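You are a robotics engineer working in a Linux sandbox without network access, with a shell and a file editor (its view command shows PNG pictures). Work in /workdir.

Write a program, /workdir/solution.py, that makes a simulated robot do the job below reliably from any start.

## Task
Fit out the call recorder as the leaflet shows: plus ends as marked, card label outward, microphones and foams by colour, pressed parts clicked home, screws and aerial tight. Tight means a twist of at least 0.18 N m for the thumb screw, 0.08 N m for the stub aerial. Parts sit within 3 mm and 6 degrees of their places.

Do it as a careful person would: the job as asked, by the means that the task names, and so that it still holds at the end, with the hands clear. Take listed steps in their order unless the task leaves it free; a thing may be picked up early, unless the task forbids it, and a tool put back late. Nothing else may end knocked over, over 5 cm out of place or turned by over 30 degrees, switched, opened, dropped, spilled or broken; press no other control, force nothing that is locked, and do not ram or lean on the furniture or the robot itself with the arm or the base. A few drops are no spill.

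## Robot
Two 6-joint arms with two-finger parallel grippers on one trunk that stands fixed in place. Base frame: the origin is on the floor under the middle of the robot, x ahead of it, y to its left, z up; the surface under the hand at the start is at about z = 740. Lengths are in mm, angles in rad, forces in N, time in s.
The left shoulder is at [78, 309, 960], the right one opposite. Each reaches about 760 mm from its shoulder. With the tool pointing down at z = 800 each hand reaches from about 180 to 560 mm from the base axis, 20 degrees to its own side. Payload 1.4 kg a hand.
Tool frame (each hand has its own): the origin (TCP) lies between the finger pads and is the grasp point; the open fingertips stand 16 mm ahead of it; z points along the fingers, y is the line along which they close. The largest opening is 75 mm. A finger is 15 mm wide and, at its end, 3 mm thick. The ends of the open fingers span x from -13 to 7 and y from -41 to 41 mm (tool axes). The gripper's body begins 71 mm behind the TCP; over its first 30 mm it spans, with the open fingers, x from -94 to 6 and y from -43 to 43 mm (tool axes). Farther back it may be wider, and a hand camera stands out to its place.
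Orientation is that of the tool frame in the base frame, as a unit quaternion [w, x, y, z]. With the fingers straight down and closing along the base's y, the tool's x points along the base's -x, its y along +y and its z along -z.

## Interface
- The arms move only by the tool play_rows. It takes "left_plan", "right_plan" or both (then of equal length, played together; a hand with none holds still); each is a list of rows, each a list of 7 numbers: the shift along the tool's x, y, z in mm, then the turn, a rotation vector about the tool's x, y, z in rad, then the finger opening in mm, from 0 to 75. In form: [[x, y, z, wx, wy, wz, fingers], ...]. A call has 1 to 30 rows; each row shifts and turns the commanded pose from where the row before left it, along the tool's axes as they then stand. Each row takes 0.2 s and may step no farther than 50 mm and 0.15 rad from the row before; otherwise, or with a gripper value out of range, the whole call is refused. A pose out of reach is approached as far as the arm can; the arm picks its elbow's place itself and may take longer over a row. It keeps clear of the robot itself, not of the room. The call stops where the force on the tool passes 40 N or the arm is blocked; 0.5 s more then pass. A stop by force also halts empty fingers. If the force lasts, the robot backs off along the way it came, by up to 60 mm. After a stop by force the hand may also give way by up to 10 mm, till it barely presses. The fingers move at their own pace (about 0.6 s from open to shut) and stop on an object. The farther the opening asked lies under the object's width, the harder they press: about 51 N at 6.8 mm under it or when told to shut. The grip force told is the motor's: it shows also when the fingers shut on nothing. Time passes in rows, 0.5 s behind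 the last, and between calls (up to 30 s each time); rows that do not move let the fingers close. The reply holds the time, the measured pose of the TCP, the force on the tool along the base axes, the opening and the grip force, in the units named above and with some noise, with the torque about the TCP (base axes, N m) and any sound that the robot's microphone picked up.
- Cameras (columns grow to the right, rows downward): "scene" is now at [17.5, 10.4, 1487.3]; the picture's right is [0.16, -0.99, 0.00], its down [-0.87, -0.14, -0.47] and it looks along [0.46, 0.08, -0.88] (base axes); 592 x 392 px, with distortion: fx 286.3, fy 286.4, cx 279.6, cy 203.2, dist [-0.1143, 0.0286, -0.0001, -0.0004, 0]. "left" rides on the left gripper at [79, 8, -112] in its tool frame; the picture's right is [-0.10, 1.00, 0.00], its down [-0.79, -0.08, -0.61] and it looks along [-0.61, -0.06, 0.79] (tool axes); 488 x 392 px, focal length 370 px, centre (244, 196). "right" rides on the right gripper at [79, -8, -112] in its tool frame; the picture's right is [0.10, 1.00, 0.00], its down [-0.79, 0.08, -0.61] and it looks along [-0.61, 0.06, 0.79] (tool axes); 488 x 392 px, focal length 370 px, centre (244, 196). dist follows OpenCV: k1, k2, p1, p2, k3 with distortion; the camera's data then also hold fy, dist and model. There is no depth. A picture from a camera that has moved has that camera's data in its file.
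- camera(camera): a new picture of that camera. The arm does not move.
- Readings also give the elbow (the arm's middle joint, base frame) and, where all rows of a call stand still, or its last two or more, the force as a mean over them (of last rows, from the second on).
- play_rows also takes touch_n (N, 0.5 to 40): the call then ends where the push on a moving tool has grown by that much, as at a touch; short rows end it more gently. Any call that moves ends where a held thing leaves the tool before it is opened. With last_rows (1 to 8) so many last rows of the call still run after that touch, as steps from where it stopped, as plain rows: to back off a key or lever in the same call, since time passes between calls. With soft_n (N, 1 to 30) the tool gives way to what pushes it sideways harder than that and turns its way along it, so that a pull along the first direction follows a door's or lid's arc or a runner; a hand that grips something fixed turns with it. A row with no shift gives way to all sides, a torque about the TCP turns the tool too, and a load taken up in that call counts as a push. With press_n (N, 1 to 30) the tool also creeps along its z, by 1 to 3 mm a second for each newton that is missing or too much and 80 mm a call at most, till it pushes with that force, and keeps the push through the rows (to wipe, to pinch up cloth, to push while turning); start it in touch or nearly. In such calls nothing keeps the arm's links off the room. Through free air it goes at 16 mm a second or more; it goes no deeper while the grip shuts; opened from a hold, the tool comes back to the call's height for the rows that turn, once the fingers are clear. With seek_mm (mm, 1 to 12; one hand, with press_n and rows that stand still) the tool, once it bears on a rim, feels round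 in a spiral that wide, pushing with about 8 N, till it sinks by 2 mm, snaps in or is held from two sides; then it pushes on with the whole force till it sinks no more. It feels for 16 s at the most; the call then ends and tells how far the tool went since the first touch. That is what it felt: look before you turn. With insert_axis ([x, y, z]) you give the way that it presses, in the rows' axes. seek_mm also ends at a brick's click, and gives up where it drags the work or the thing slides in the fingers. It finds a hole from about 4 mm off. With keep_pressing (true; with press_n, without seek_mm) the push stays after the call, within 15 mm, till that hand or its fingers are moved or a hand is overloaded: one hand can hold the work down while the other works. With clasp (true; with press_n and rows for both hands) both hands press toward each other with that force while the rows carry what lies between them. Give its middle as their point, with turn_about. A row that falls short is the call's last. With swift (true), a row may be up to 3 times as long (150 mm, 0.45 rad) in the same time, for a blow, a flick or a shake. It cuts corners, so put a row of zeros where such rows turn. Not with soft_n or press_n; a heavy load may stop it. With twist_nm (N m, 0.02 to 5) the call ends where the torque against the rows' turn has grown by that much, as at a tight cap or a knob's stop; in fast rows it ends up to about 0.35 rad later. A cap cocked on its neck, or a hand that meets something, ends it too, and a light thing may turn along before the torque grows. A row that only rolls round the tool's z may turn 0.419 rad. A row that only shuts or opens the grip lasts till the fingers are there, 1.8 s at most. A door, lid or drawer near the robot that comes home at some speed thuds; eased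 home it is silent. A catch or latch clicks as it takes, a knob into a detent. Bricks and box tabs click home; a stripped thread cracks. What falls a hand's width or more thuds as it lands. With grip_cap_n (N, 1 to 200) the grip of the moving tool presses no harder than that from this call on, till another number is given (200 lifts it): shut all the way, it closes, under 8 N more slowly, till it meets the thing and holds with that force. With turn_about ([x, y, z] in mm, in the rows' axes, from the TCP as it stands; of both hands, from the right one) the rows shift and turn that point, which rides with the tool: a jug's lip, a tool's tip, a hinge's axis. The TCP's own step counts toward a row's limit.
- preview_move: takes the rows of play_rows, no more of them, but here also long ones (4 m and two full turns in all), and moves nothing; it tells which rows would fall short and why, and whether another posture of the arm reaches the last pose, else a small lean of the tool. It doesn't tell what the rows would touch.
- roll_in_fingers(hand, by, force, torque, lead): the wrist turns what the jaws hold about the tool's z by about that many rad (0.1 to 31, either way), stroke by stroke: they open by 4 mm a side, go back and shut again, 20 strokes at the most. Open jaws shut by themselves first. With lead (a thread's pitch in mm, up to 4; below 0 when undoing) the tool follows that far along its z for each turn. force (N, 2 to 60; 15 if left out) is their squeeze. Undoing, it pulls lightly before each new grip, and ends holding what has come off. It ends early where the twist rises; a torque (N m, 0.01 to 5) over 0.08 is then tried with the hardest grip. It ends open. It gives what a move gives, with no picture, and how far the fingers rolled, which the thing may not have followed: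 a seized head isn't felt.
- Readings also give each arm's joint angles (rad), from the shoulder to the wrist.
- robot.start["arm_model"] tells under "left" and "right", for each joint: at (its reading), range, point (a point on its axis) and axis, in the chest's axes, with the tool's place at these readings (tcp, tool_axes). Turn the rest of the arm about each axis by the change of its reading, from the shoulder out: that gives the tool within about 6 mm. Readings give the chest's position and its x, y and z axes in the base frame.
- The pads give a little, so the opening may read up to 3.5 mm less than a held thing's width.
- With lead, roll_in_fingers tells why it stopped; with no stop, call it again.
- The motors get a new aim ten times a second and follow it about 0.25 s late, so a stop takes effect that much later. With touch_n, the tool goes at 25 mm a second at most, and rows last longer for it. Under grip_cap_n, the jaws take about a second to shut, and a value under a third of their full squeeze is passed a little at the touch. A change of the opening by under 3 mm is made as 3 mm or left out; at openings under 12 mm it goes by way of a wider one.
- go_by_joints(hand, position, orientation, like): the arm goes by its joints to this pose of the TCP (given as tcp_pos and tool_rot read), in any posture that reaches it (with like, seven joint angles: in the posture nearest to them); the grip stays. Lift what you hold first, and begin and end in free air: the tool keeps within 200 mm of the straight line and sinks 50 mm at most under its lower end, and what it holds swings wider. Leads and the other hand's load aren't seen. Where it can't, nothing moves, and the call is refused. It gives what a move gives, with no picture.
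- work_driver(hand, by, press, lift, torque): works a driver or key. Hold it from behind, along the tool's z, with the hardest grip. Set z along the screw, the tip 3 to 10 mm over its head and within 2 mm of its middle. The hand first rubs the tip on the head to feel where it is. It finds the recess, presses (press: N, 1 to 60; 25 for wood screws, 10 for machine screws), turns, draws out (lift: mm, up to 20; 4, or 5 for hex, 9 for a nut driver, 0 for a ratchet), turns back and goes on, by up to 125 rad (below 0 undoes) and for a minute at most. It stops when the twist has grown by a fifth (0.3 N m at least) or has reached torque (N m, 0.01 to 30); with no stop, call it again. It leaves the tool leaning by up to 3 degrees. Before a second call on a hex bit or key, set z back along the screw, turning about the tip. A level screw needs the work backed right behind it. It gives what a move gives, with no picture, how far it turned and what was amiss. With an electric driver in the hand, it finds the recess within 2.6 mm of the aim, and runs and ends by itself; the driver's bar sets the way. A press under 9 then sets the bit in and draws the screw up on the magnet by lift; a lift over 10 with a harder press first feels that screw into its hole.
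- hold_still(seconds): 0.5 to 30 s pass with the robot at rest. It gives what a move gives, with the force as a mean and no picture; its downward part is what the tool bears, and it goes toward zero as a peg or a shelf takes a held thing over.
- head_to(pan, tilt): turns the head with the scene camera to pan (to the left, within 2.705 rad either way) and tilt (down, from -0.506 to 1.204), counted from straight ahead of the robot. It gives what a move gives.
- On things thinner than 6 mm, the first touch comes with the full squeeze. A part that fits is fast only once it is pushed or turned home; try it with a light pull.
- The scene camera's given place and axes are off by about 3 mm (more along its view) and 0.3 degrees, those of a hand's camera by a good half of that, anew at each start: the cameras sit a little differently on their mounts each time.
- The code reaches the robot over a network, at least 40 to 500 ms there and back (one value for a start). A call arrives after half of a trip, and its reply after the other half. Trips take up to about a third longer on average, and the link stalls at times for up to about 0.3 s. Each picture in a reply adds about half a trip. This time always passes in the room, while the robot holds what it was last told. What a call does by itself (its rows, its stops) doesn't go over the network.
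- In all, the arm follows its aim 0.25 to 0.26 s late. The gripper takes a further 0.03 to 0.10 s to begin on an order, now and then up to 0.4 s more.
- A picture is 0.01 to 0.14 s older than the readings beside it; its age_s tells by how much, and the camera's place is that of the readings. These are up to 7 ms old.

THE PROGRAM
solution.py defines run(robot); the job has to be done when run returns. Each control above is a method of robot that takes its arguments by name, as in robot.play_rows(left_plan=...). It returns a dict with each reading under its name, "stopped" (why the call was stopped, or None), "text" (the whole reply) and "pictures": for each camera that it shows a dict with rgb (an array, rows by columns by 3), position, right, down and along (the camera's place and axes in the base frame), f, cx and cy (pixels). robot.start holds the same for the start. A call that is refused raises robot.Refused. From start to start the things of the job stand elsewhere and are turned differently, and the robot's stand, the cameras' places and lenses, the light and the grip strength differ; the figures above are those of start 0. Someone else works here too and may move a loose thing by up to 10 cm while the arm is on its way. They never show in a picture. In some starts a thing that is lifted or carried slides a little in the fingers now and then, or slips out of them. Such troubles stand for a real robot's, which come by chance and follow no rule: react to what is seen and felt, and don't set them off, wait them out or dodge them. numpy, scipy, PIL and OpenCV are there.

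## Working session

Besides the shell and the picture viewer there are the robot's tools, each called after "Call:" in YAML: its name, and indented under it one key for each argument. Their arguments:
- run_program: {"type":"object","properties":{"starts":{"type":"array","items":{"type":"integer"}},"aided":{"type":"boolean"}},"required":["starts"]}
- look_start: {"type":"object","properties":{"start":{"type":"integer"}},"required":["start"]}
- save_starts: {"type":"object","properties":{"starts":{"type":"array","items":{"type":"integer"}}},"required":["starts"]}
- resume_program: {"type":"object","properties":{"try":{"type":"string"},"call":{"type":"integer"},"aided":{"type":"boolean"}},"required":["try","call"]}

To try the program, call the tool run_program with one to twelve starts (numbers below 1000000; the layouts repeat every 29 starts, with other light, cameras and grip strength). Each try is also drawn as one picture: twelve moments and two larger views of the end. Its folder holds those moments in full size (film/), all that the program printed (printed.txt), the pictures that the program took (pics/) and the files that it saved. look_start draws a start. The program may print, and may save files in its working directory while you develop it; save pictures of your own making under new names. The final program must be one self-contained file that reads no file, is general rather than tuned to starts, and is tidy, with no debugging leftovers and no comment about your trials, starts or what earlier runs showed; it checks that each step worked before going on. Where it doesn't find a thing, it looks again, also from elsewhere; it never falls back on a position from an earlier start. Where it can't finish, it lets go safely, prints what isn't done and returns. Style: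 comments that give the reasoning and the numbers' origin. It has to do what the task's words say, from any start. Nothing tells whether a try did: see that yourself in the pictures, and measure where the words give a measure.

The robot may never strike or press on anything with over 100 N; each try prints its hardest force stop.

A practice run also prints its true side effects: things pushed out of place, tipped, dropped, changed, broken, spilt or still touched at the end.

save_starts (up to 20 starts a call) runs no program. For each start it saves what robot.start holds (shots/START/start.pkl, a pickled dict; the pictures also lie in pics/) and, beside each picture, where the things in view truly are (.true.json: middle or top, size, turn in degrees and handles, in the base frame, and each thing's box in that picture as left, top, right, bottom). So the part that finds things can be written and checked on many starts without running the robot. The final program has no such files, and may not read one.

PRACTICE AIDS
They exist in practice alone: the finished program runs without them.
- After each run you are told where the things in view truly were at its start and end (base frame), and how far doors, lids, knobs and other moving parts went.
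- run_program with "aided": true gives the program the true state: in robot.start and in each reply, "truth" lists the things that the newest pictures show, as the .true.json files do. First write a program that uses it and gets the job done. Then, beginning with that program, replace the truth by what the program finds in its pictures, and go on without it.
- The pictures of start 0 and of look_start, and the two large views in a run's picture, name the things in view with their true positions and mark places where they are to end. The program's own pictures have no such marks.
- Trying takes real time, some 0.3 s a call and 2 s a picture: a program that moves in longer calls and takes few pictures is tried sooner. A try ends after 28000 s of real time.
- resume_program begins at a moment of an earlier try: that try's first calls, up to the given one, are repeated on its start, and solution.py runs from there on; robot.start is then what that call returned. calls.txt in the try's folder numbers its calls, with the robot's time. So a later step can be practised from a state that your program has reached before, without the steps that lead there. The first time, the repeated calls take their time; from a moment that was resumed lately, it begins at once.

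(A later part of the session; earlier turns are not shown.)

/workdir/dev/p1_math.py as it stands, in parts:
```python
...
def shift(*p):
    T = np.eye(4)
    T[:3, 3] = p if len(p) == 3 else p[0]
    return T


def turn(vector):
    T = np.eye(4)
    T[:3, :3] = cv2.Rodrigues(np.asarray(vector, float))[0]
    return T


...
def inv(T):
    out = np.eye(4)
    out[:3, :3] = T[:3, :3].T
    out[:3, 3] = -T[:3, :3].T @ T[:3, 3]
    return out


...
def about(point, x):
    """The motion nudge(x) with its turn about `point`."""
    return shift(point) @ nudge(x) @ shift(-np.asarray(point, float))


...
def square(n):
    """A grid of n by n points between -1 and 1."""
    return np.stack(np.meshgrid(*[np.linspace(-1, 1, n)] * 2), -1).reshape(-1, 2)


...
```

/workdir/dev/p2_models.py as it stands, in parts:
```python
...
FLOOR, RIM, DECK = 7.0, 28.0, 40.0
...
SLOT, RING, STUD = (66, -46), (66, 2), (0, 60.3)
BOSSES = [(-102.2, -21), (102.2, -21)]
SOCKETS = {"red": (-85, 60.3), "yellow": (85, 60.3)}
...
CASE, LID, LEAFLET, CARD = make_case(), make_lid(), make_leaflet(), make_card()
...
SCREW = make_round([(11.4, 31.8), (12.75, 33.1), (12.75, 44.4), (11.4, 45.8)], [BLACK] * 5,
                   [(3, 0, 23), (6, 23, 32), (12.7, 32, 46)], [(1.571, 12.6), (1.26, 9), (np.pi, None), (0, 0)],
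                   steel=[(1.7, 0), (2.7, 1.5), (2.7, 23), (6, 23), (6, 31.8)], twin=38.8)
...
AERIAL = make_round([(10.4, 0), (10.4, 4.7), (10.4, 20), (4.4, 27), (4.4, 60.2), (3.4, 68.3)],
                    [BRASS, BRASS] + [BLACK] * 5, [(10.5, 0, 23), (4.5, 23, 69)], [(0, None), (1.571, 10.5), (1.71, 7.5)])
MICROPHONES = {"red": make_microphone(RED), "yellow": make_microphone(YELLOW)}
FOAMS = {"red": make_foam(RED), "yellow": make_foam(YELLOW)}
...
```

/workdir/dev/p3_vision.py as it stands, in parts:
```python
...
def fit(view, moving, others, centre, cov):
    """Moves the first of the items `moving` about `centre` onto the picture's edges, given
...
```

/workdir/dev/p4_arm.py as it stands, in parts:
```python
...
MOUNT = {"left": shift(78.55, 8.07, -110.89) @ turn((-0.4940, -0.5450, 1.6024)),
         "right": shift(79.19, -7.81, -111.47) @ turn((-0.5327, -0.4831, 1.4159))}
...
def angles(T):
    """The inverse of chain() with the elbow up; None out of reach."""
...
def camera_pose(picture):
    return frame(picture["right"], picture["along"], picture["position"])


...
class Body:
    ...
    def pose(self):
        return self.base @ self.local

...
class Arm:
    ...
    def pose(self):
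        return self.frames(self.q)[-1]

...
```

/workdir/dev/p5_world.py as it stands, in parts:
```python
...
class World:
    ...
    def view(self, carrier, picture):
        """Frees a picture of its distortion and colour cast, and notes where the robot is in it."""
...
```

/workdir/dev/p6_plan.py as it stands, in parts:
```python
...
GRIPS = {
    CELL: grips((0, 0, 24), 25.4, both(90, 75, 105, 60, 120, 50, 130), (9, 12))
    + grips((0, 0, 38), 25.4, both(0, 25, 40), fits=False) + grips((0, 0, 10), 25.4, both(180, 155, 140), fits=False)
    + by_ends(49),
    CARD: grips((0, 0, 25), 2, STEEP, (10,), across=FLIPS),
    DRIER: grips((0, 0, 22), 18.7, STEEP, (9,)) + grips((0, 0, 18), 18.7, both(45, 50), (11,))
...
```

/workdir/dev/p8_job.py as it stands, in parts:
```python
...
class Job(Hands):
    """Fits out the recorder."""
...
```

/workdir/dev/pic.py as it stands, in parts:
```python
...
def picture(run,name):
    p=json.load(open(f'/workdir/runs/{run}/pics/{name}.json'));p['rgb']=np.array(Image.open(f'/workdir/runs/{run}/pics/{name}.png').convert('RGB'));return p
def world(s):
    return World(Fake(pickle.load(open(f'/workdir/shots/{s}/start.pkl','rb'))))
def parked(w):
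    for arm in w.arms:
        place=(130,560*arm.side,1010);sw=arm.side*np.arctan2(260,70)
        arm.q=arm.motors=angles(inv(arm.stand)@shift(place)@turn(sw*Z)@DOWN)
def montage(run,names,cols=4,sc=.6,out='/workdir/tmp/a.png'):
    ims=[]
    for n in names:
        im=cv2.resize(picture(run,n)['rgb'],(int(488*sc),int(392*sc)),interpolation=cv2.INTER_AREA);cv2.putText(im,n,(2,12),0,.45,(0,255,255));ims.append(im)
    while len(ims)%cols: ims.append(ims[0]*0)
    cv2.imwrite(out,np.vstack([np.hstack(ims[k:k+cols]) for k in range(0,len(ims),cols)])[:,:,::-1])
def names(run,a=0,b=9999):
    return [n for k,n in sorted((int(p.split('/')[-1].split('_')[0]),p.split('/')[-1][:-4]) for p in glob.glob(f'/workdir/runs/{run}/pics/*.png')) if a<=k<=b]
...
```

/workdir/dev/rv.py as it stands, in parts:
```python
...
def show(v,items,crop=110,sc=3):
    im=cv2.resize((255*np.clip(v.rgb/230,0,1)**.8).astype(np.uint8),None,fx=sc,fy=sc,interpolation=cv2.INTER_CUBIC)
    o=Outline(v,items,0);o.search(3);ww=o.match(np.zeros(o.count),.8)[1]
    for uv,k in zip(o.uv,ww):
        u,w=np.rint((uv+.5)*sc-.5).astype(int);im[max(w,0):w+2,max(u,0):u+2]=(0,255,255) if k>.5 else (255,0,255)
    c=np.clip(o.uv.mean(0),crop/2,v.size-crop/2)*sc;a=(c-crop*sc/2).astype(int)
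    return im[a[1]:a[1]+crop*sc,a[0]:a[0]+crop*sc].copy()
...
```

View /workdir/tmp/a.png

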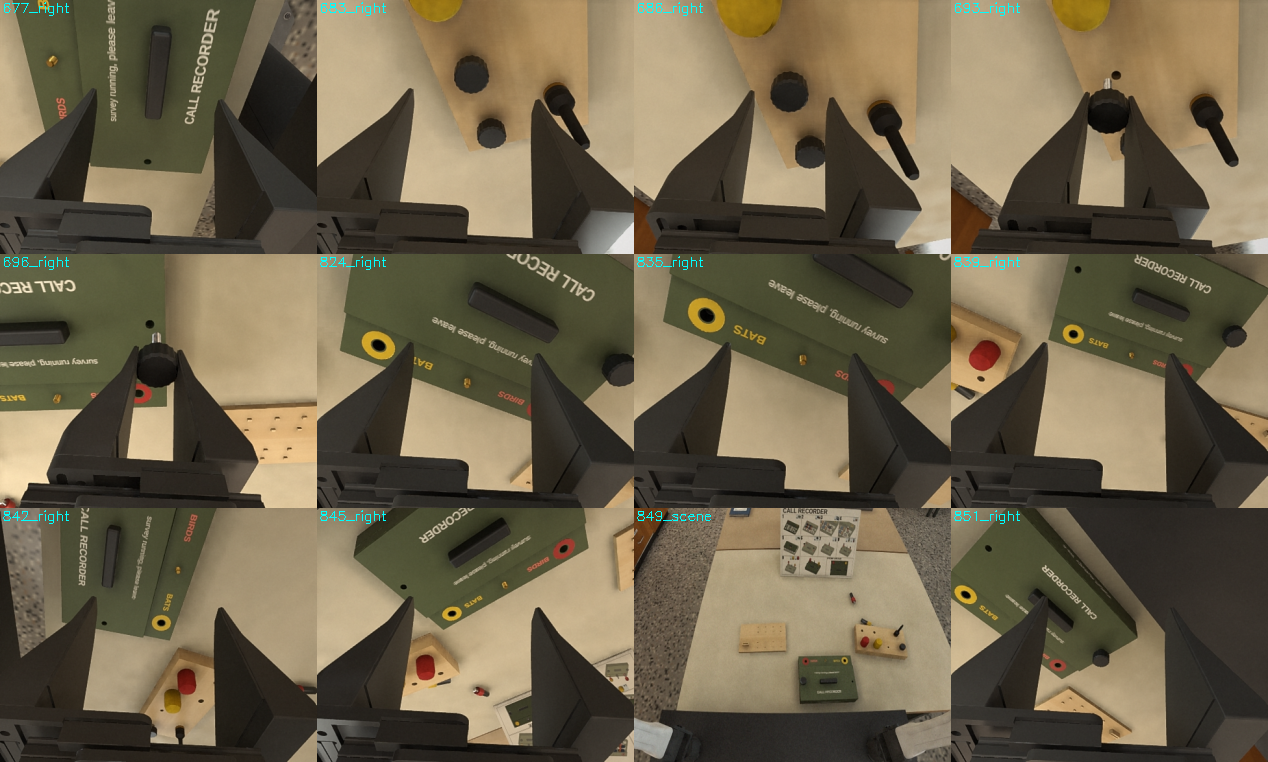

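```bash
cd /workdir && cat dev/p3_vision.py; cat dev/rv.py
```

```text
from p2_models import *

# ------------------------------------------------------------------ vision
# Things are found by drawing their models into a picture and moving them till
# the drawn edges lie on the picture's edges.
# Brightness and two colour differences; colour weighs more as shading spares it.
OPPONENT = np.float32([[0.33, 0.34, 0.33], [0.9, -0.9, 0], [0.4, 0.4, -0.8]])


class View:
    """A picture as a pinhole camera at `pose` (x right, y down, z along) sees it."""

    def __init__(self, rgb, f, centre, pose):
        self.rgb, self.f, self.centre, self.pose = rgb, f, np.array(centre, float), pose
        self.size = np.array(rgb.shape[1::-1])
        self.raw, self.tones = rgb, rgb @ OPPONENT.T
        self.robot = []     # (mesh, pose in the camera's frame) of robot parts in view
        self.blind = np.zeros(rgb.shape[:2], np.uint8)      # pixels that tell nothing
        self.table = self.blind == 0                        # pixels with the table behind them

    def develop(self, gain):
        self.rgb = self.raw * gain
        self.tones = self.rgb @ OPPONENT.T

    def pixels(self, local):
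        return self.f * local[..., :2] / np.maximum(local[..., 2:], 1.0) + self.centre

    def project(self, points):
        return self.pixels(apply(inv(self.pose), points))

    def rays(self, uv):
        uv = (np.asarray(uv, float) - self.centre) / self.f
        return np.concatenate([uv, np.ones_like(uv[..., :1])], -1) @ self.pose[:3, :3].T

    def at_height(self, uv, z):
        d = self.rays(uv)
        return self.pose[:3, 3] + d * (z - self.pose[2, 3]) / np.minimum(d[..., 2:], -1e-3)

    def window(self, mesh, pose, margin):
        """Corners of the part of the picture that holds this mesh."""
        uv = self.project(apply(pose, mesh.points))
        low = np.clip(uv.min(0) - margin, 0, self.size - 2).astype(int)
        return low, np.clip(uv.max(0) + margin + 1, low + 2, self.size).astype(int)


def ahead(corners, depth):
    """The part of a polygon that lies at least this far ahead of the camera."""
    kept = []
    for a, b in zip(corners, np.roll(corners, -1, 0)):
        if a[2] >= depth:
            kept.append(a)
        if (a[2] >= depth) != (b[2] >= depth):
            kept.append(a + (b - a) * (depth - a[2]) / (b[2] - a[2]))
    return np.array(kept)


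class Drawing:
    """What a view would show of items = [(mesh, pose), ...] and the robot.
    owner is the item's index, -1 for the table and -2 for the robot."""

    def __init__(self, view, items, window=None):
        self.low, high = window or (np.zeros(2, int), view.size)
        shape = tuple((high - self.low)[::-1])
        self.f = view.f
        self.centre = view.centre - self.low
        self.near = np.zeros(shape, np.float32)     # 1 / depth
        self.owner = np.full(shape, -1, np.int16)
        self.rgb = np.empty(shape + (3,), np.float32)
        self.rgb[:] = PAINTS[MAT]
        self.paint = np.full(shape, MAT, np.uint8)
        self.up = view.pose[2, :3]
        back = inv(view.pose)
        for k, (mesh, pose) in enumerate(items):
            self.add(mesh, back @ pose, k)
        for mesh, local in view.robot:
            self.add(mesh, local, -2)

    def add(self, mesh, local, owner):
        """Paints the faces of a mesh, at `local` before the camera, where nothing nearer hides them."""
        P = apply(local, mesh.points)
        N = mesh.normal @ local[:3, :3].T
        first = mesh.start[:-1]
        away = (N * P[first]).sum(1)
        uv = self.f * P[:, :2] / np.maximum(P[:, 2:], 5.0) + self.centre
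        size = self.near.shape[::-1]
        low = np.clip(np.floor(np.minimum.reduceat(uv, first)), 0, size).astype(int)
        high = np.clip(np.ceil(np.maximum.reduceat(uv, first)) + 1, 0, size).astype(int)
        nearest, farthest = np.minimum.reduceat(P[:, 2], first), np.maximum.reduceat(P[:, 2], first)
        cut = (nearest < 5) & (owner >= 0)      # large things may reach behind the camera
        low[cut], high[cut] = 0, size
        shown = (away < -1e-3) & (high > low).all(1) & (np.where(cut, farthest, nearest) > 5)
        colour = PAINTS[mesh.colour] * (mesh.light * (0.64 + 0.36 * N @ self.up))[:, None]    # the light comes from above
        for k in np.flatnonzero(shown):
            (u0, v0), (u1, v1) = low[k], high[k]
            corners = uv[mesh.start[k]:mesh.start[k + 1]]
            if cut[k]:
                corners = ahead(P[mesh.start[k]:mesh.start[k + 1]], 5)
                corners = self.f * corners[:, :2] / corners[:, 2:] + self.centre
            mask = np.zeros((v1 - v0, u1 - u0), np.uint8)
            cv2.fillConvexPoly(mask, np.rint((corners - low[k]) * 16).astype(np.int32), 1, shift=4)
            a, b, c = N[k] / away[k]
            near = ((np.arange(u0, u1) - self.centre[0]) * (a / self.f)
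                    + ((np.arange(v0, v1) - self.centre[1]) * (b / self.f) + c)[:, None])
            near = np.minimum(near, 1 / max(nearest[k], 5))
            area = np.s_[v0:v1, u0:u1]
            wins = (mask > 0) & (near > self.near[area])
            self.near[area][wins] = near[wins]
            self.owner[area][wins] = owner
            self.rgb[area][wins] = colour[k]
            self.paint[area][wins] = mesh.colour[k]

    def read(self, layer, uv):
        return pixel(layer, uv - self.low)


def pixel(image, uv):
    uv = np.clip(np.rint(uv).astype(int), 0, np.array(image.shape[1::-1]) - 1)
    return image[uv[..., 1], uv[..., 0]]


def sample(image, uv):
    uv = uv.astype(np.float32)
    return cv2.remap(image, uv[..., 0], uv[..., 1], cv2.INTER_LINEAR, borderMode=cv2.BORDER_REPLICATE)


def likeness(seen, wanted, level, shiny):
    """0..1: how well colour steps `seen` match the steps `wanted` where the picture has the
    brightness `level`. Steel mirrors the room, so at its `shiny` edges any step will do."""
    size, due = np.linalg.norm(seen, axis=-1), np.linalg.norm(wanted, axis=-1)
    cos = np.where(shiny, 0.9, (seen * wanted).sum(-1) / (size * due + 1e-6))
    strong = size ** 2 / (size ** 2 + (0.16 * due + 0.03 * level + 2) ** 2)
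    return strong * np.maximum(cos, 0) ** 2


class Outline:
    """Points on the edges of items[index] that a view should show, each with
    the colour step that is to be expected across it."""

    def __init__(self, view, items, index, margin=12, most=450):
        self.view = view
        mesh, pose = items[index]
        local = inv(view.pose) @ pose
        P = apply(local, mesh.points)
        front = (mesh.normal @ local[:3, :3].T * P[mesh.start[:-1]]).sum(1) < 0
        a, b = front[mesh.sides].T
        shown = ((a != b) | (mesh.sharp & a)) & (P[mesh.edge, 2].min(1) > 10)
        ends, uv = mesh.edge[shown], view.pixels(P)
        span = uv[ends[:, 1]] - uv[ends[:, 0]]
        length = np.clip(np.linalg.norm(span, axis=1), mesh.stub, 600) + 1e-6
        total = np.r_[0, np.cumsum(length)]
        along = np.arange(0.7, total[-1], np.clip(total[-1] / 1500, 1.5, 3))
        k = np.searchsorted(total, along) - 1
        share = ((along - total[k]) / length[k])[:, None]
        self.normal = unit(span[k]) @ [[0, 1], [-1, 0]]
        self.shiny = (mesh.colour[mesh.sides[shown][k]] == STEEL).all(1)
        self.points = (1 - share) * mesh.points[ends[k, 0]] + share * mesh.points[ends[k, 1]]
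        seen = apply(local, self.points)
        self.uv = view.pixels(seen)

        drawing = Drawing(view, items, view.window(mesh, pose, margin + 4))
        across = self.uv[:, None] + self.normal[:, None] * np.array([-1.6, 1.6])[:, None]
        tones = drawing.read(drawing.rgb, across) @ OPPONENT.T
        # Shade can undo a small step in brightness, so there the colour counts the more.
        self.stress = np.ones((len(tones), 3), np.float32)
        self.stress[:, 0] = np.clip(np.abs(tones[:, 1, 0] - tones[:, 0, 0]) / (0.42 * tones[..., 0].mean(1)), 0.45, 1) ** 2
        self.step = (tones[:, 1] - tones[:, 0]) * self.stress
        self.stress[self.shiny], self.step[self.shiny] = 1, (40, 0, 0)
        owner = drawing.read(drawing.owner, across)
        hidden = cv2.dilate((drawing.owner == -2).astype(np.uint8), np.ones((5, 5), np.uint8))
        keep = np.flatnonzero(
            (drawing.read(drawing.near, across).min(1) * (seen[:, 2] - 2.5) < 1) & (owner == index).any(1)
            & (np.linalg.norm(self.step, axis=1) > 12) & (drawing.read(hidden, self.uv) == 0)
            & ((self.uv > 3) & (self.uv < view.size - 4)).all(1) & (pixel(view.blind, self.uv) == 0))
        if len(keep) > most:
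            keep = keep[np.linspace(0, len(keep) - 1, most).astype(int)]
        for name in ("shiny", "normal", "points", "uv", "step", "stress"):
            setattr(self, name, getattr(self, name)[keep])
        self.count = len(keep)

    def slide(self, reach, best=3):
        """The likeliest shifts in the picture, within `reach` px, of the outline as a whole."""
        pick = np.s_[::max(1, self.count // 160)]
        stride = 1.0 if reach <= 10 else 2.0
        line = np.arange(-reach, reach + 0.1, stride)
        shifts = np.stack(np.meshgrid(line, line), -1).reshape(-1, 2)
        soft = cv2.GaussianBlur(self.view.tones, (0, 0), 0.6 * stride)
        at = self.uv[pick] + shifts[:, None]
        a, b = (sample(soft, at + s * stride * self.normal[pick]) for s in (-1.1, 1.1))
        score = likeness((b - a) * self.stress[pick], self.step[pick],
                         (a + b)[..., 0] / 2 * self.stress[pick, 0], self.shiny[pick])
        score = score.mean(1).reshape(len(line), -1)
        peaks = np.flatnonzero(score >= cv2.dilate(score, np.ones((5, 5), np.uint8)))
        peaks = peaks[np.argsort(-score.ravel()[peaks])[:best]]
        return [(float(score.ravel()[k]), shifts[k]) for k in peaks]

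    def search(self, reach):
        """Finds up to four edges across each point, to a fraction of a pixel."""
        s = np.arange(-reach - 1.5, reach + 1.6, 0.5)
        at = self.uv[:, None] + self.normal[:, None] * s[:, None]
        side = self.normal[:, None, ::-1] * (0.8, -0.8)
        line = sum(sample(self.view.tones, at + k * side) for k in (-1, 0, 1)) / 3 * self.stress[:, None]
        steps, s = line[:, 4:] - line[:, :-4], s[2:-2]
        shiny = self.shiny[:, None]
        rise = np.where(shiny, np.linalg.norm(steps, axis=-1), (steps * unit(self.step)[:, None]).sum(-1))
        left, mid, right = rise[:, :-2], rise[:, 1:-1], rise[:, 2:]
        quality = likeness(steps, self.step[:, None], line[:, 2:-2, 0], shiny)[:, 1:-1] * ((mid >= left) & (mid > right))
        exact = s[1:-1] + 0.25 * (right - left) / np.maximum(2 * mid - left - right, 1e-6)
        top = np.argsort(-quality, axis=1)[:, :4]
        self.quality = np.take_along_axis(quality, top, 1)
        self.found = np.clip(np.take_along_axis(exact, top, 1), -reach - 1, reach + 1)

    def offsets(self, local):
        return ((self.view.pixels(apply(local, self.points)) - self.uv) * self.normal).sum(1)

    def match(self, offsets, blur):
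        """Each point's miss in px and its weight, taking edges within about `blur` px."""
        miss = offsets[:, None] - self.found
        w = self.quality * np.exp(-0.5 * (miss / blur) ** 2)
        total = w.sum(1) + 1e-9
        return (w * miss).sum(1) / total, total / (total + 0.25)

    def support(self, offsets):
        """The share of the outline that lies on a fitting edge."""
        miss = offsets[:, None] - self.found
        return float((self.quality * np.exp(-0.5 * (miss / 1.1) ** 2)).max(1).mean())


STEPS = np.diag(np.repeat([1e-3, 1e-5], 3))       # for derivatives by differences


def settle(outline, place, x, prior, blurs):
    """Least squares on edges. place(x) is the outline's pose in the camera's
    frame; x is drawn toward zero with the information matrix `prior`.
    Returns x, the outline's support and the information that it adds."""
    for k, blur in enumerate(blurs):
        now = outline.offsets(place(x))
        if k % 3 == 0:
            J = np.array([(outline.offsets(place(x + d)) - now) / d.sum() for d in STEPS]).T
        miss, weight = outline.match(now, blur)
        # Neighbouring points err together, so each counts for less than its own 0.3 px.
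        weight = weight / (1.0 + blur ** 2)
        H = J.T @ (J * weight[:, None])
        x = x - np.linalg.solve(H + prior, J.T @ (weight * miss) + prior @ x)
    return x, outline.support(outline.offsets(place(x))), H


WIDE = (3.5, 3, 2.5, 2, 1.6, 1.3, 1, 1, 0.8)
NARROW = (1.5, 1.2, 1, 0.8, 0.7, 0.7)


def fit(view, moving, others, centre, cov):
    """Moves the first of the items `moving` about `centre` onto the picture's edges, given
    the covariance of that motion; the rest ride on it. Returns as settle()
    does, and the number of the outline's points; or None."""
    pose, back = moving[0][1], inv(view.pose)
    prior = np.linalg.inv(cov)

    def place(x):
        return back @ about(centre, x) @ pose

    def outline(x, margin=12):
        return Outline(view, [(mesh, about(centre, x) @ T) for mesh, T in moving] + others, 0, margin)

    first = outline(np.zeros(6))
    if first.count < 12:
        return None
    # First the outline is slid about as a whole, also turned a little round the line of sight.
    middle = apply(pose, first.points).mean(0)
    J = np.array([(view.project(apply(about(centre, d), middle)) - view.project(middle)) / 1e-4
                  for d in np.eye(6) * 1e-4]).T
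    reach = int(np.clip(3 * np.sqrt(np.linalg.eigvalsh(J @ cov @ J.T)[-1]), 4, 72))
    gain = cov @ J.T @ np.linalg.inv(J @ cov @ J.T + np.eye(2) * 0.25)
    ray = np.r_[0, 0, 0, unit(middle - view.pose[:3, 3])]
    roll = cov @ ray / np.sqrt(ray @ cov @ ray)
    roll -= gain @ J @ roll
    starts = []
    for k in (0, -1.3, 1.3) if abs(roll @ ray) * norm(first.uv.std(0)) > 2.5 else (0,):
        shape = outline(k * roll) if k else first
        if shape.count >= 12:
            starts += [(score * np.exp(-0.01 * (x @ prior @ x)), x) for score, d in shape.slide(reach, 2)
                       for x in [k * roll + gain @ d]]
    starts.sort(key=lambda s: -s[0])
    best = None
    for score, x in starts[:3]:
        if score < 0.75 * starts[0][0]:
            break
        for blurs, span in ((WIDE, 7), (WIDE[3:], 4), (NARROW, 3))[int(reach <= 8):]:
            shape = outline(x, span)
            if shape.count < 12:
                break
            shape.search(span)
            x, support, H = settle(shape, place, x, prior, blurs)
        else:
            if best is None or support > best[1]:
                best = x, support, H, shape.count
    return best


def misfit(rgb, paint, blur=0.06):
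    """How badly a paint explains each pixel. Shade dims a paint; gloss, and
    blur by about the share `blur`, mix the colour of table or wood into it."""
    own, mat = PAINTS[paint], PAINTS[MAT]
    pale = {MAT: (0.95, 0.13, 0), WOOD: (0.9, 0.17, 0), WHITE: (0.85, 0.15, 0.03)}
    share, spread, mixed = pale.get(paint, (0.78, 0.2, blur))
    ways = np.array([own * spread, mat * (mixed + 0.02), (PAINTS[WOOD] - mat) * mixed * 1.5])
    cov = ways.T @ ways + np.eye(3) * 3.5 ** 2
    d = (rgb - (share * own + mixed * mat)) @ np.linalg.cholesky(np.linalg.inv(cov)).astype(np.float32)
    return np.log1p(np.minimum(np.einsum("...i,...i", d, d), 50) / 3) + np.float32(np.log(np.linalg.det(cov) / 2e5) / 6)


class Clues:
    """For each pixel, how much better a paint explains it than the things
    that are known already. This finds things anywhere, to a few mm."""

    def __init__(self, view, items, play):
        self.view, self.play = view, np.ones((2 * play + 1,) * 2, np.uint8)
        smooth = cv2.GaussianBlur(view.rgb, (0, 0), 0.5)
        blur = 0.04 + 0.035 * (view.pose[2, 3] - TABLE) / view.f        # it grows with the size of a pixel
        self.costs = np.array([misfit(smooth, paint, blur) for paint in range(len(PAINTS))])
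        self.rest = self.costs[MAT].copy()
        self.near = np.zeros_like(self.rest)
        self.open = (view.blind == 0) & view.table
        self.explain(items)

    def explain(self, items, window=None):
        """Takes known things into account; they may be drawn `play` px off."""
        drawing = Drawing(self.view, items, window)
        (u, v), (h, w) = drawing.low, drawing.near.shape
        area = np.s_[v:v + h, u:u + w]
        for paint in np.unique(drawing.paint):
            there = cv2.dilate((drawing.paint == paint).astype(np.uint8), self.play) > 0
            np.minimum(self.rest[area], self.costs[paint][area], out=self.rest[area], where=there)
        self.near[area] = np.maximum(self.near[area], drawing.near)
        # The leaflet shows pictures of the very things that are looked for.
        covered = (drawing.owner == -2) | np.isin(drawing.owner, [k for k, (m, _) in enumerate(items) if m is LEAFLET.mesh])
        self.open[area] &= cv2.dilate(covered.astype(np.uint8), np.ones((7, 7), np.uint8)) == 0

    def copy(self):
        twin = copy.copy(self)
        twin.rest, twin.near, twin.open = self.rest.copy(), self.near.copy(), self.open.copy()
        return twin

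    def maps(self, kind):
        paints, index = np.unique(kind.dots[2], return_inverse=True)
        return (self.rest - self.costs[paints]) * self.open, index

    def weigh(self, kind, maps, attitude, centres, stride=1):
        """The clues under a thing in this attitude at each of `centres`: their sum
        over its whole area, as a mean, and the share of that area that is in sight."""
        (layers, index), view = maps, self.view
        back = inv(view.pose)
        R = (back @ attitude)[:3, :3]
        centres = apply(back, centres).astype(np.float32)
        area = np.maximum(-unit(centres) @ (kind.dots[1][::stride] @ R.T).T, 0).astype(np.float32)
        used = area.any(0)
        area, P = area[:, used], centres[:, None] + ((kind.dots[0][::stride][used] - kind.middle) @ R.T).astype(np.float32)
        u, v = (np.rint(P[..., i] / np.maximum(P[..., 2], 1) * view.f + view.centre[i]).astype(np.int32) for i in (0, 1))
        at = np.clip(v, 0, view.size[1] - 1) * view.size[0] + np.clip(u, 0, view.size[0] - 1)
        shown = area * ((u >= 0) & (u < view.size[0]) & (v >= 0) & (v < view.size[1])
                        & self.open.take(at) & (self.near.take(at) * (P[..., 2] - 9) < 1))
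        whole = area.sum(1) + 1e-6
        total = (shown * layers.take(at + index[::stride][used] * self.rest.size)).sum(1)
        return total * stride, total / whole, shown.sum(1) / whole
"""dev: rebuild saved views"""
from hx import *
import glob
from sheet import sheet
def view_of(run,n):
    d=glob.glob('/workdir/runs/'+run+'*')[0]
    have=[int(os.path.basename(p)[:4]) for p in glob.glob(d+'/ov/*.pkl')];n=min(have,key=lambda k:abs(k-n))
    P=pickle.load(open(f'{d}/ov/{n:04d}.pkl','rb'))
    v=View(cv2.imdecode(P['raw'],1).astype(np.float32),P['f'],P['centre'],P['pose']);v.develop(P['gain'])
    if P['cam']!='head':
        k=int(P['cam']=='right');v.robot=[(m,inv(P['mounts'][k])@T) for m,T in hand_meshes(1-2*k,P['widths'][k])];P['tool']=P['pose']@inv(P['mounts'][k])
    return v,P
KIND=dict(case=CASE,lid=LID,board=BOARD,block=BLOCK,leaflet=LEAFLET,cell=CELL,aerial=AERIAL,screw=SCREW,card=CARD,drier=DRIER)
def kind_of(name):
    a=name.split();return KIND.get(a[0]) or (FOAMS if a[1]=='foam' else MICROPHONES)[a[0]]
def show(v,items,crop=110,sc=3):
    im=cv2.resize((255*np.clip(v.rgb/230,0,1)**.8).astype(np.uint8),None,fx=sc,fy=sc,interpolation=cv2.INTER_CUBIC)
    o=Outline(v,items,0);o.search(3);ww=o.match(np.zeros(o.count),.8)[1]
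    for uv,k in zip(o.uv,ww):
        u,w=np.rint((uv+.5)*sc-.5).astype(int);im[max(w,0):w+2,max(u,0):u+2]=(0,255,255) if k>.5 else (255,0,255)
    c=np.clip(o.uv.mean(0),crop/2,v.size-crop/2)*sc;a=(c-crop*sc/2).astype(int)
    return im[a[1]:a[1]+crop*sc,a[0]:a[0]+crop*sc].copy()
def tryfit(v,P,name,pose,spread,axes=None):
    k=kind_of(name);others=[(kind_of(n).mesh,T) for n,T in P['things'].items() if n!=name];c=apply(pose,k.middle)
    L=np.eye(6)
    if axes is not None: L[:3,:3]=L[3:,3:]=axes[:3,:3]
    r=fit(v,[(k.mesh,pose)],others,c,L@np.diag(np.square(spread))@L.T+np.diag([.2,.2,.2,1e-4,1e-4,1e-4]))
    if r is None: return None
    T=about(c,r[0])@pose
    return r[1],r[3],T,[(k.mesh,T)]+others,L.T@r[0]
```

```bash
cd /workdir && cat runs/036_start1003/printed.txt | uniq -c; python - <<'E'
import sys; sys.path.insert(0,'dev')
from pic import *
n=names('036_start1003',1200,1400)
print(' '.join(n))
n=names('036_start1003',1225,1300)
montage('036_start1003',n[-12:],4,.65)
E
```

```text
      1 Trying again: the fingers shut to 25.2 mm on the red microphone
      1 Trying again: the red foam or the case is not where it was
     22 Trying again: no red foam or no case is to be seen
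      1 Not fitted: red foam, yellow foam
1201_right 1205_right 1208_right 1214_right 1218_right 1222_right 1233_right 1238_right 1241_right 1254_right 1258_right 1261_right 1275_right 1280_right 1285_right 1289_scene 1291_scene 1295_right 1299_scene 1301_scene 1305_right 1309_scene 1311_scene 1354_right 1362_right
```

View /workdir/tmp/a.png

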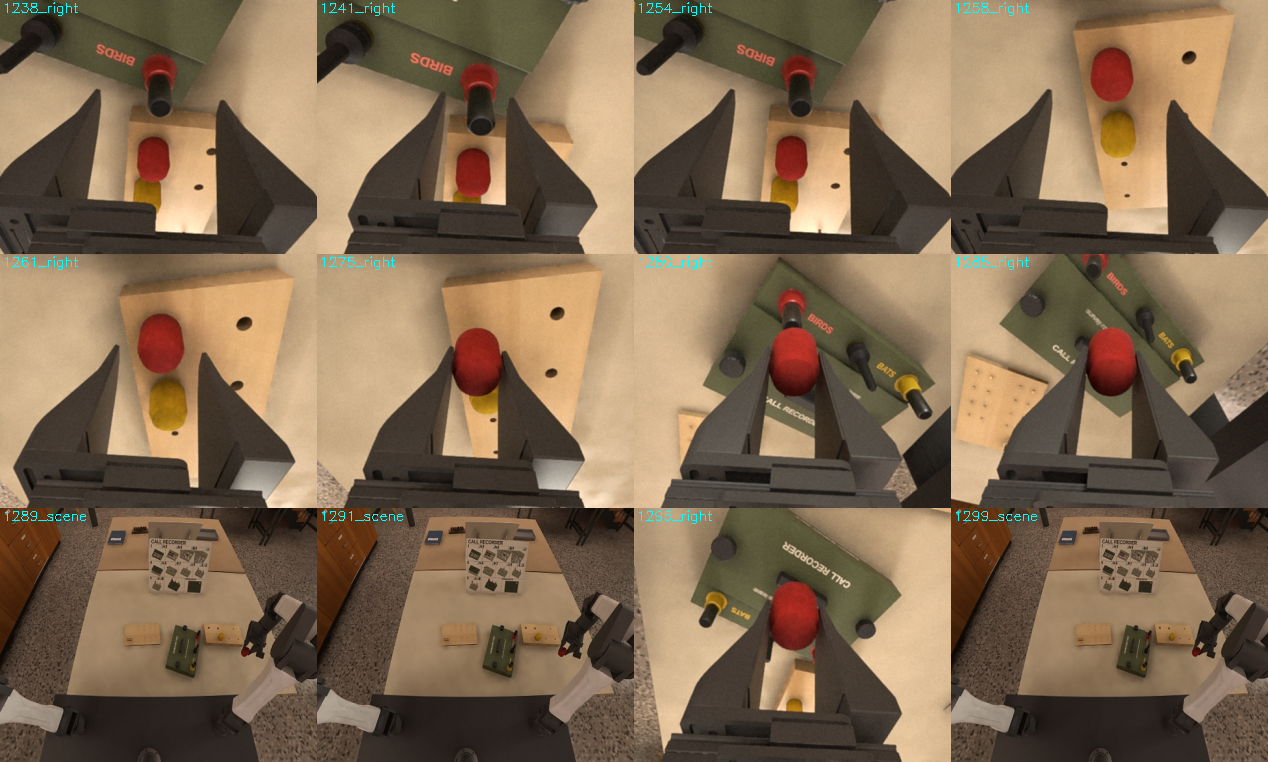

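```bash
cd /workdir && cat > tmp/t20.py <<'E'
import sys; sys.path.insert(0,'/workdir/dev')
from pic import *
from rv import show
run='036_start1003'
w=world(1003);parked(w)
w.view(w.head,picture(run,'000_scene'))
j=Job.__new__(Job)
case=shift(404,-201,740)@turn(np.radians(162+90)*Z)
out=[]
for name in ('1280_right','1285_right','1295_right'):
    p=picture(run,name);arm=w.arms[1]
    cam=camera_pose(p)
    arm.q=arm.motors=angles(inv(arm.stand)@cam@inv(MOUNT['right']));arm.width=30
    v=w.view(arm,p)
    best=None
    for yaw in (162,162+180,162+90,162-90):
        case=shift(404,-201,740)@turn(np.radians(yaw)*Z)
        lid=case@shift(0,BOSSES[0][1],RIM-6)
        items=[(CASE.mesh,case),(LID.mesh,lid)]+[(SCREW.mesh,lid@shift(x,0,0)) for x,_ in BOSSES]+[(AERIAL.mesh,case@shift(*STUD,DECK))]+[(MICROPHONES[c].mesh,case@shift(*xy,DECK-12)) for c,xy in SOCKETS.items()]
        foam=[(FOAMS['red'].mesh,arm.pose@inv(GRIPS[FOAMS['red']][9].pose))]
        for k in (0,1):
            it=[items[k]]+items[:k]+items[k+1:]
            c=v.pose[:3,3]
            r=fit(v,it,[],c,np.diag(np.square([8,8,8,.05,.05,.05])))
            if r: 
                print(name,yaw,'case lid'.split()[k],round(r[1],2),r[3],np.round(r[0],3))
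                if best is None or r[1]>best[0]: best=r[1],[(m,about(c,r[0])@T) for m,T in items]
    it=best[1]
    for k in (0,1):
        out.append(show(v,[it[k]]+it[:k]+it[k+1:],390,1))
cv2.imwrite('tmp/a.png',np.vstack([np.hstack(out[0::2]),np.hstack(out[1::2])])[:,:,::-1])
E
python tmp/t20.py
```

```text
Traceback (most recent call last):
  File "/workdir/tmp/t20.py", line 7, in <module>
    j=Job.__new__(Job)
      ^^^
NameError: name 'Job' is not defined
```

View /workdir/tmp/a.png

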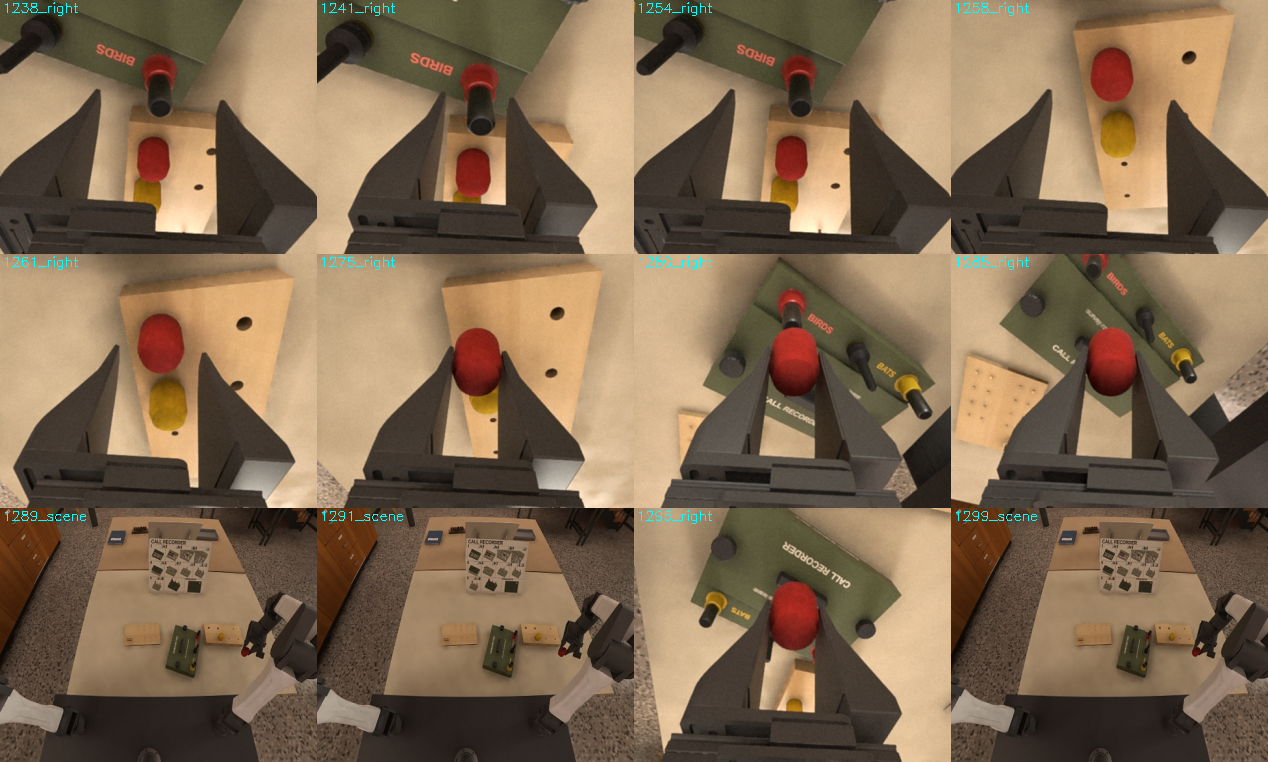

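```bash
cd /workdir && sed -i '/Job.__new__/d; s/^from pic import \*/from pic import *\nfrom p8_job import */' tmp/t20.py && python tmp/t20.py
```

```text
1280_right 162 case 0.29 450 [ 1.88  0.46 -2.71  0.01  0.01  0.01]
1280_right 162 lid 0.55 450 [-0.66  0.93  0.64  0.    0.01  0.  ]
1280_right 342 case 0.28 263 [ 0.28 -5.17 -1.01  0.03  0.01  0.01]
1280_right 342 lid 0.39 450 [-0.12 16.5  23.6   0.05 -0.08 -0.02]
1280_right 252 case 0.13 386 [12.37  5.25  8.03  0.07 -0.1  -0.01]
1280_right 252 lid 0.21 331 [-4.68  7.99 -0.55  0.11  0.02 -0.01]
1280_right 72 case 0.14 276 [10.74  6.9   5.24  0.07 -0.1  -0.  ]
1280_right 72 lid 0.1 450 [ 1.39 19.56  1.    0.12 -0.04 -0.1 ]
1285_right 162 case 0.35 310 [-0.86 -3.79 -5.87  0.17 -0.04  0.01]
1285_right 162 lid 0.58 450 [ 1.87  0.72 -1.86  0.01  0.02  0.01]
1285_right 342 case 0.36 223 [-1.48 -5.07  0.33  0.02  0.01  0.01]
1285_right 342 lid 0.45 450 [  3.61 -14.26 -21.65   0.21  -0.03   0.01]
1285_right 252 case 0.23 181 [11.44 -6.57 -3.53 -0.07 -0.04  0.01]
1285_right 252 lid 0.15 418 [-18.16   6.94  16.05   0.08  -0.03   0.05]
1285_right 72 case 0.24 148 [ 4.    1.42 -8.26  0.01 -0.09  0.01]
1285_right 72 lid 0.14 430 [-4.14  4.    4.93  0.02 -0.04 -0.01]
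1295_right 162 case 0.59 160 [ 1.93 -0.86  1.63  0.01  0.02  0.  ]
1295_right 162 lid 0.37 450 [ 2.93 -1.71  2.16  0.01  0.03  0.01]
1295_right 342 case 0.23 295 [-1.36 10.3   0.99 -0.02  0.01  0.01]
1295_right 342 lid 0.23 450 [ 0.7   5.64 -8.41  0.04  0.01  0.  ]
1295_right 252 case 0.28 176 [ -2.69 -22.23  12.74  -0.04  -0.03   0.01]
1295_right 252 lid 0.32 394 [-25.65  10.18  -4.12   0.08   0.02  -0.  ]
1295_right 72 case 0.34 135 [-7.49  6.14  4.83  0.08  0.09  0.  ]
1295_right 72 lid 0.2 387 [ -7.1  -14.87  14.78  -0.05  -0.04  -0.  ]
```

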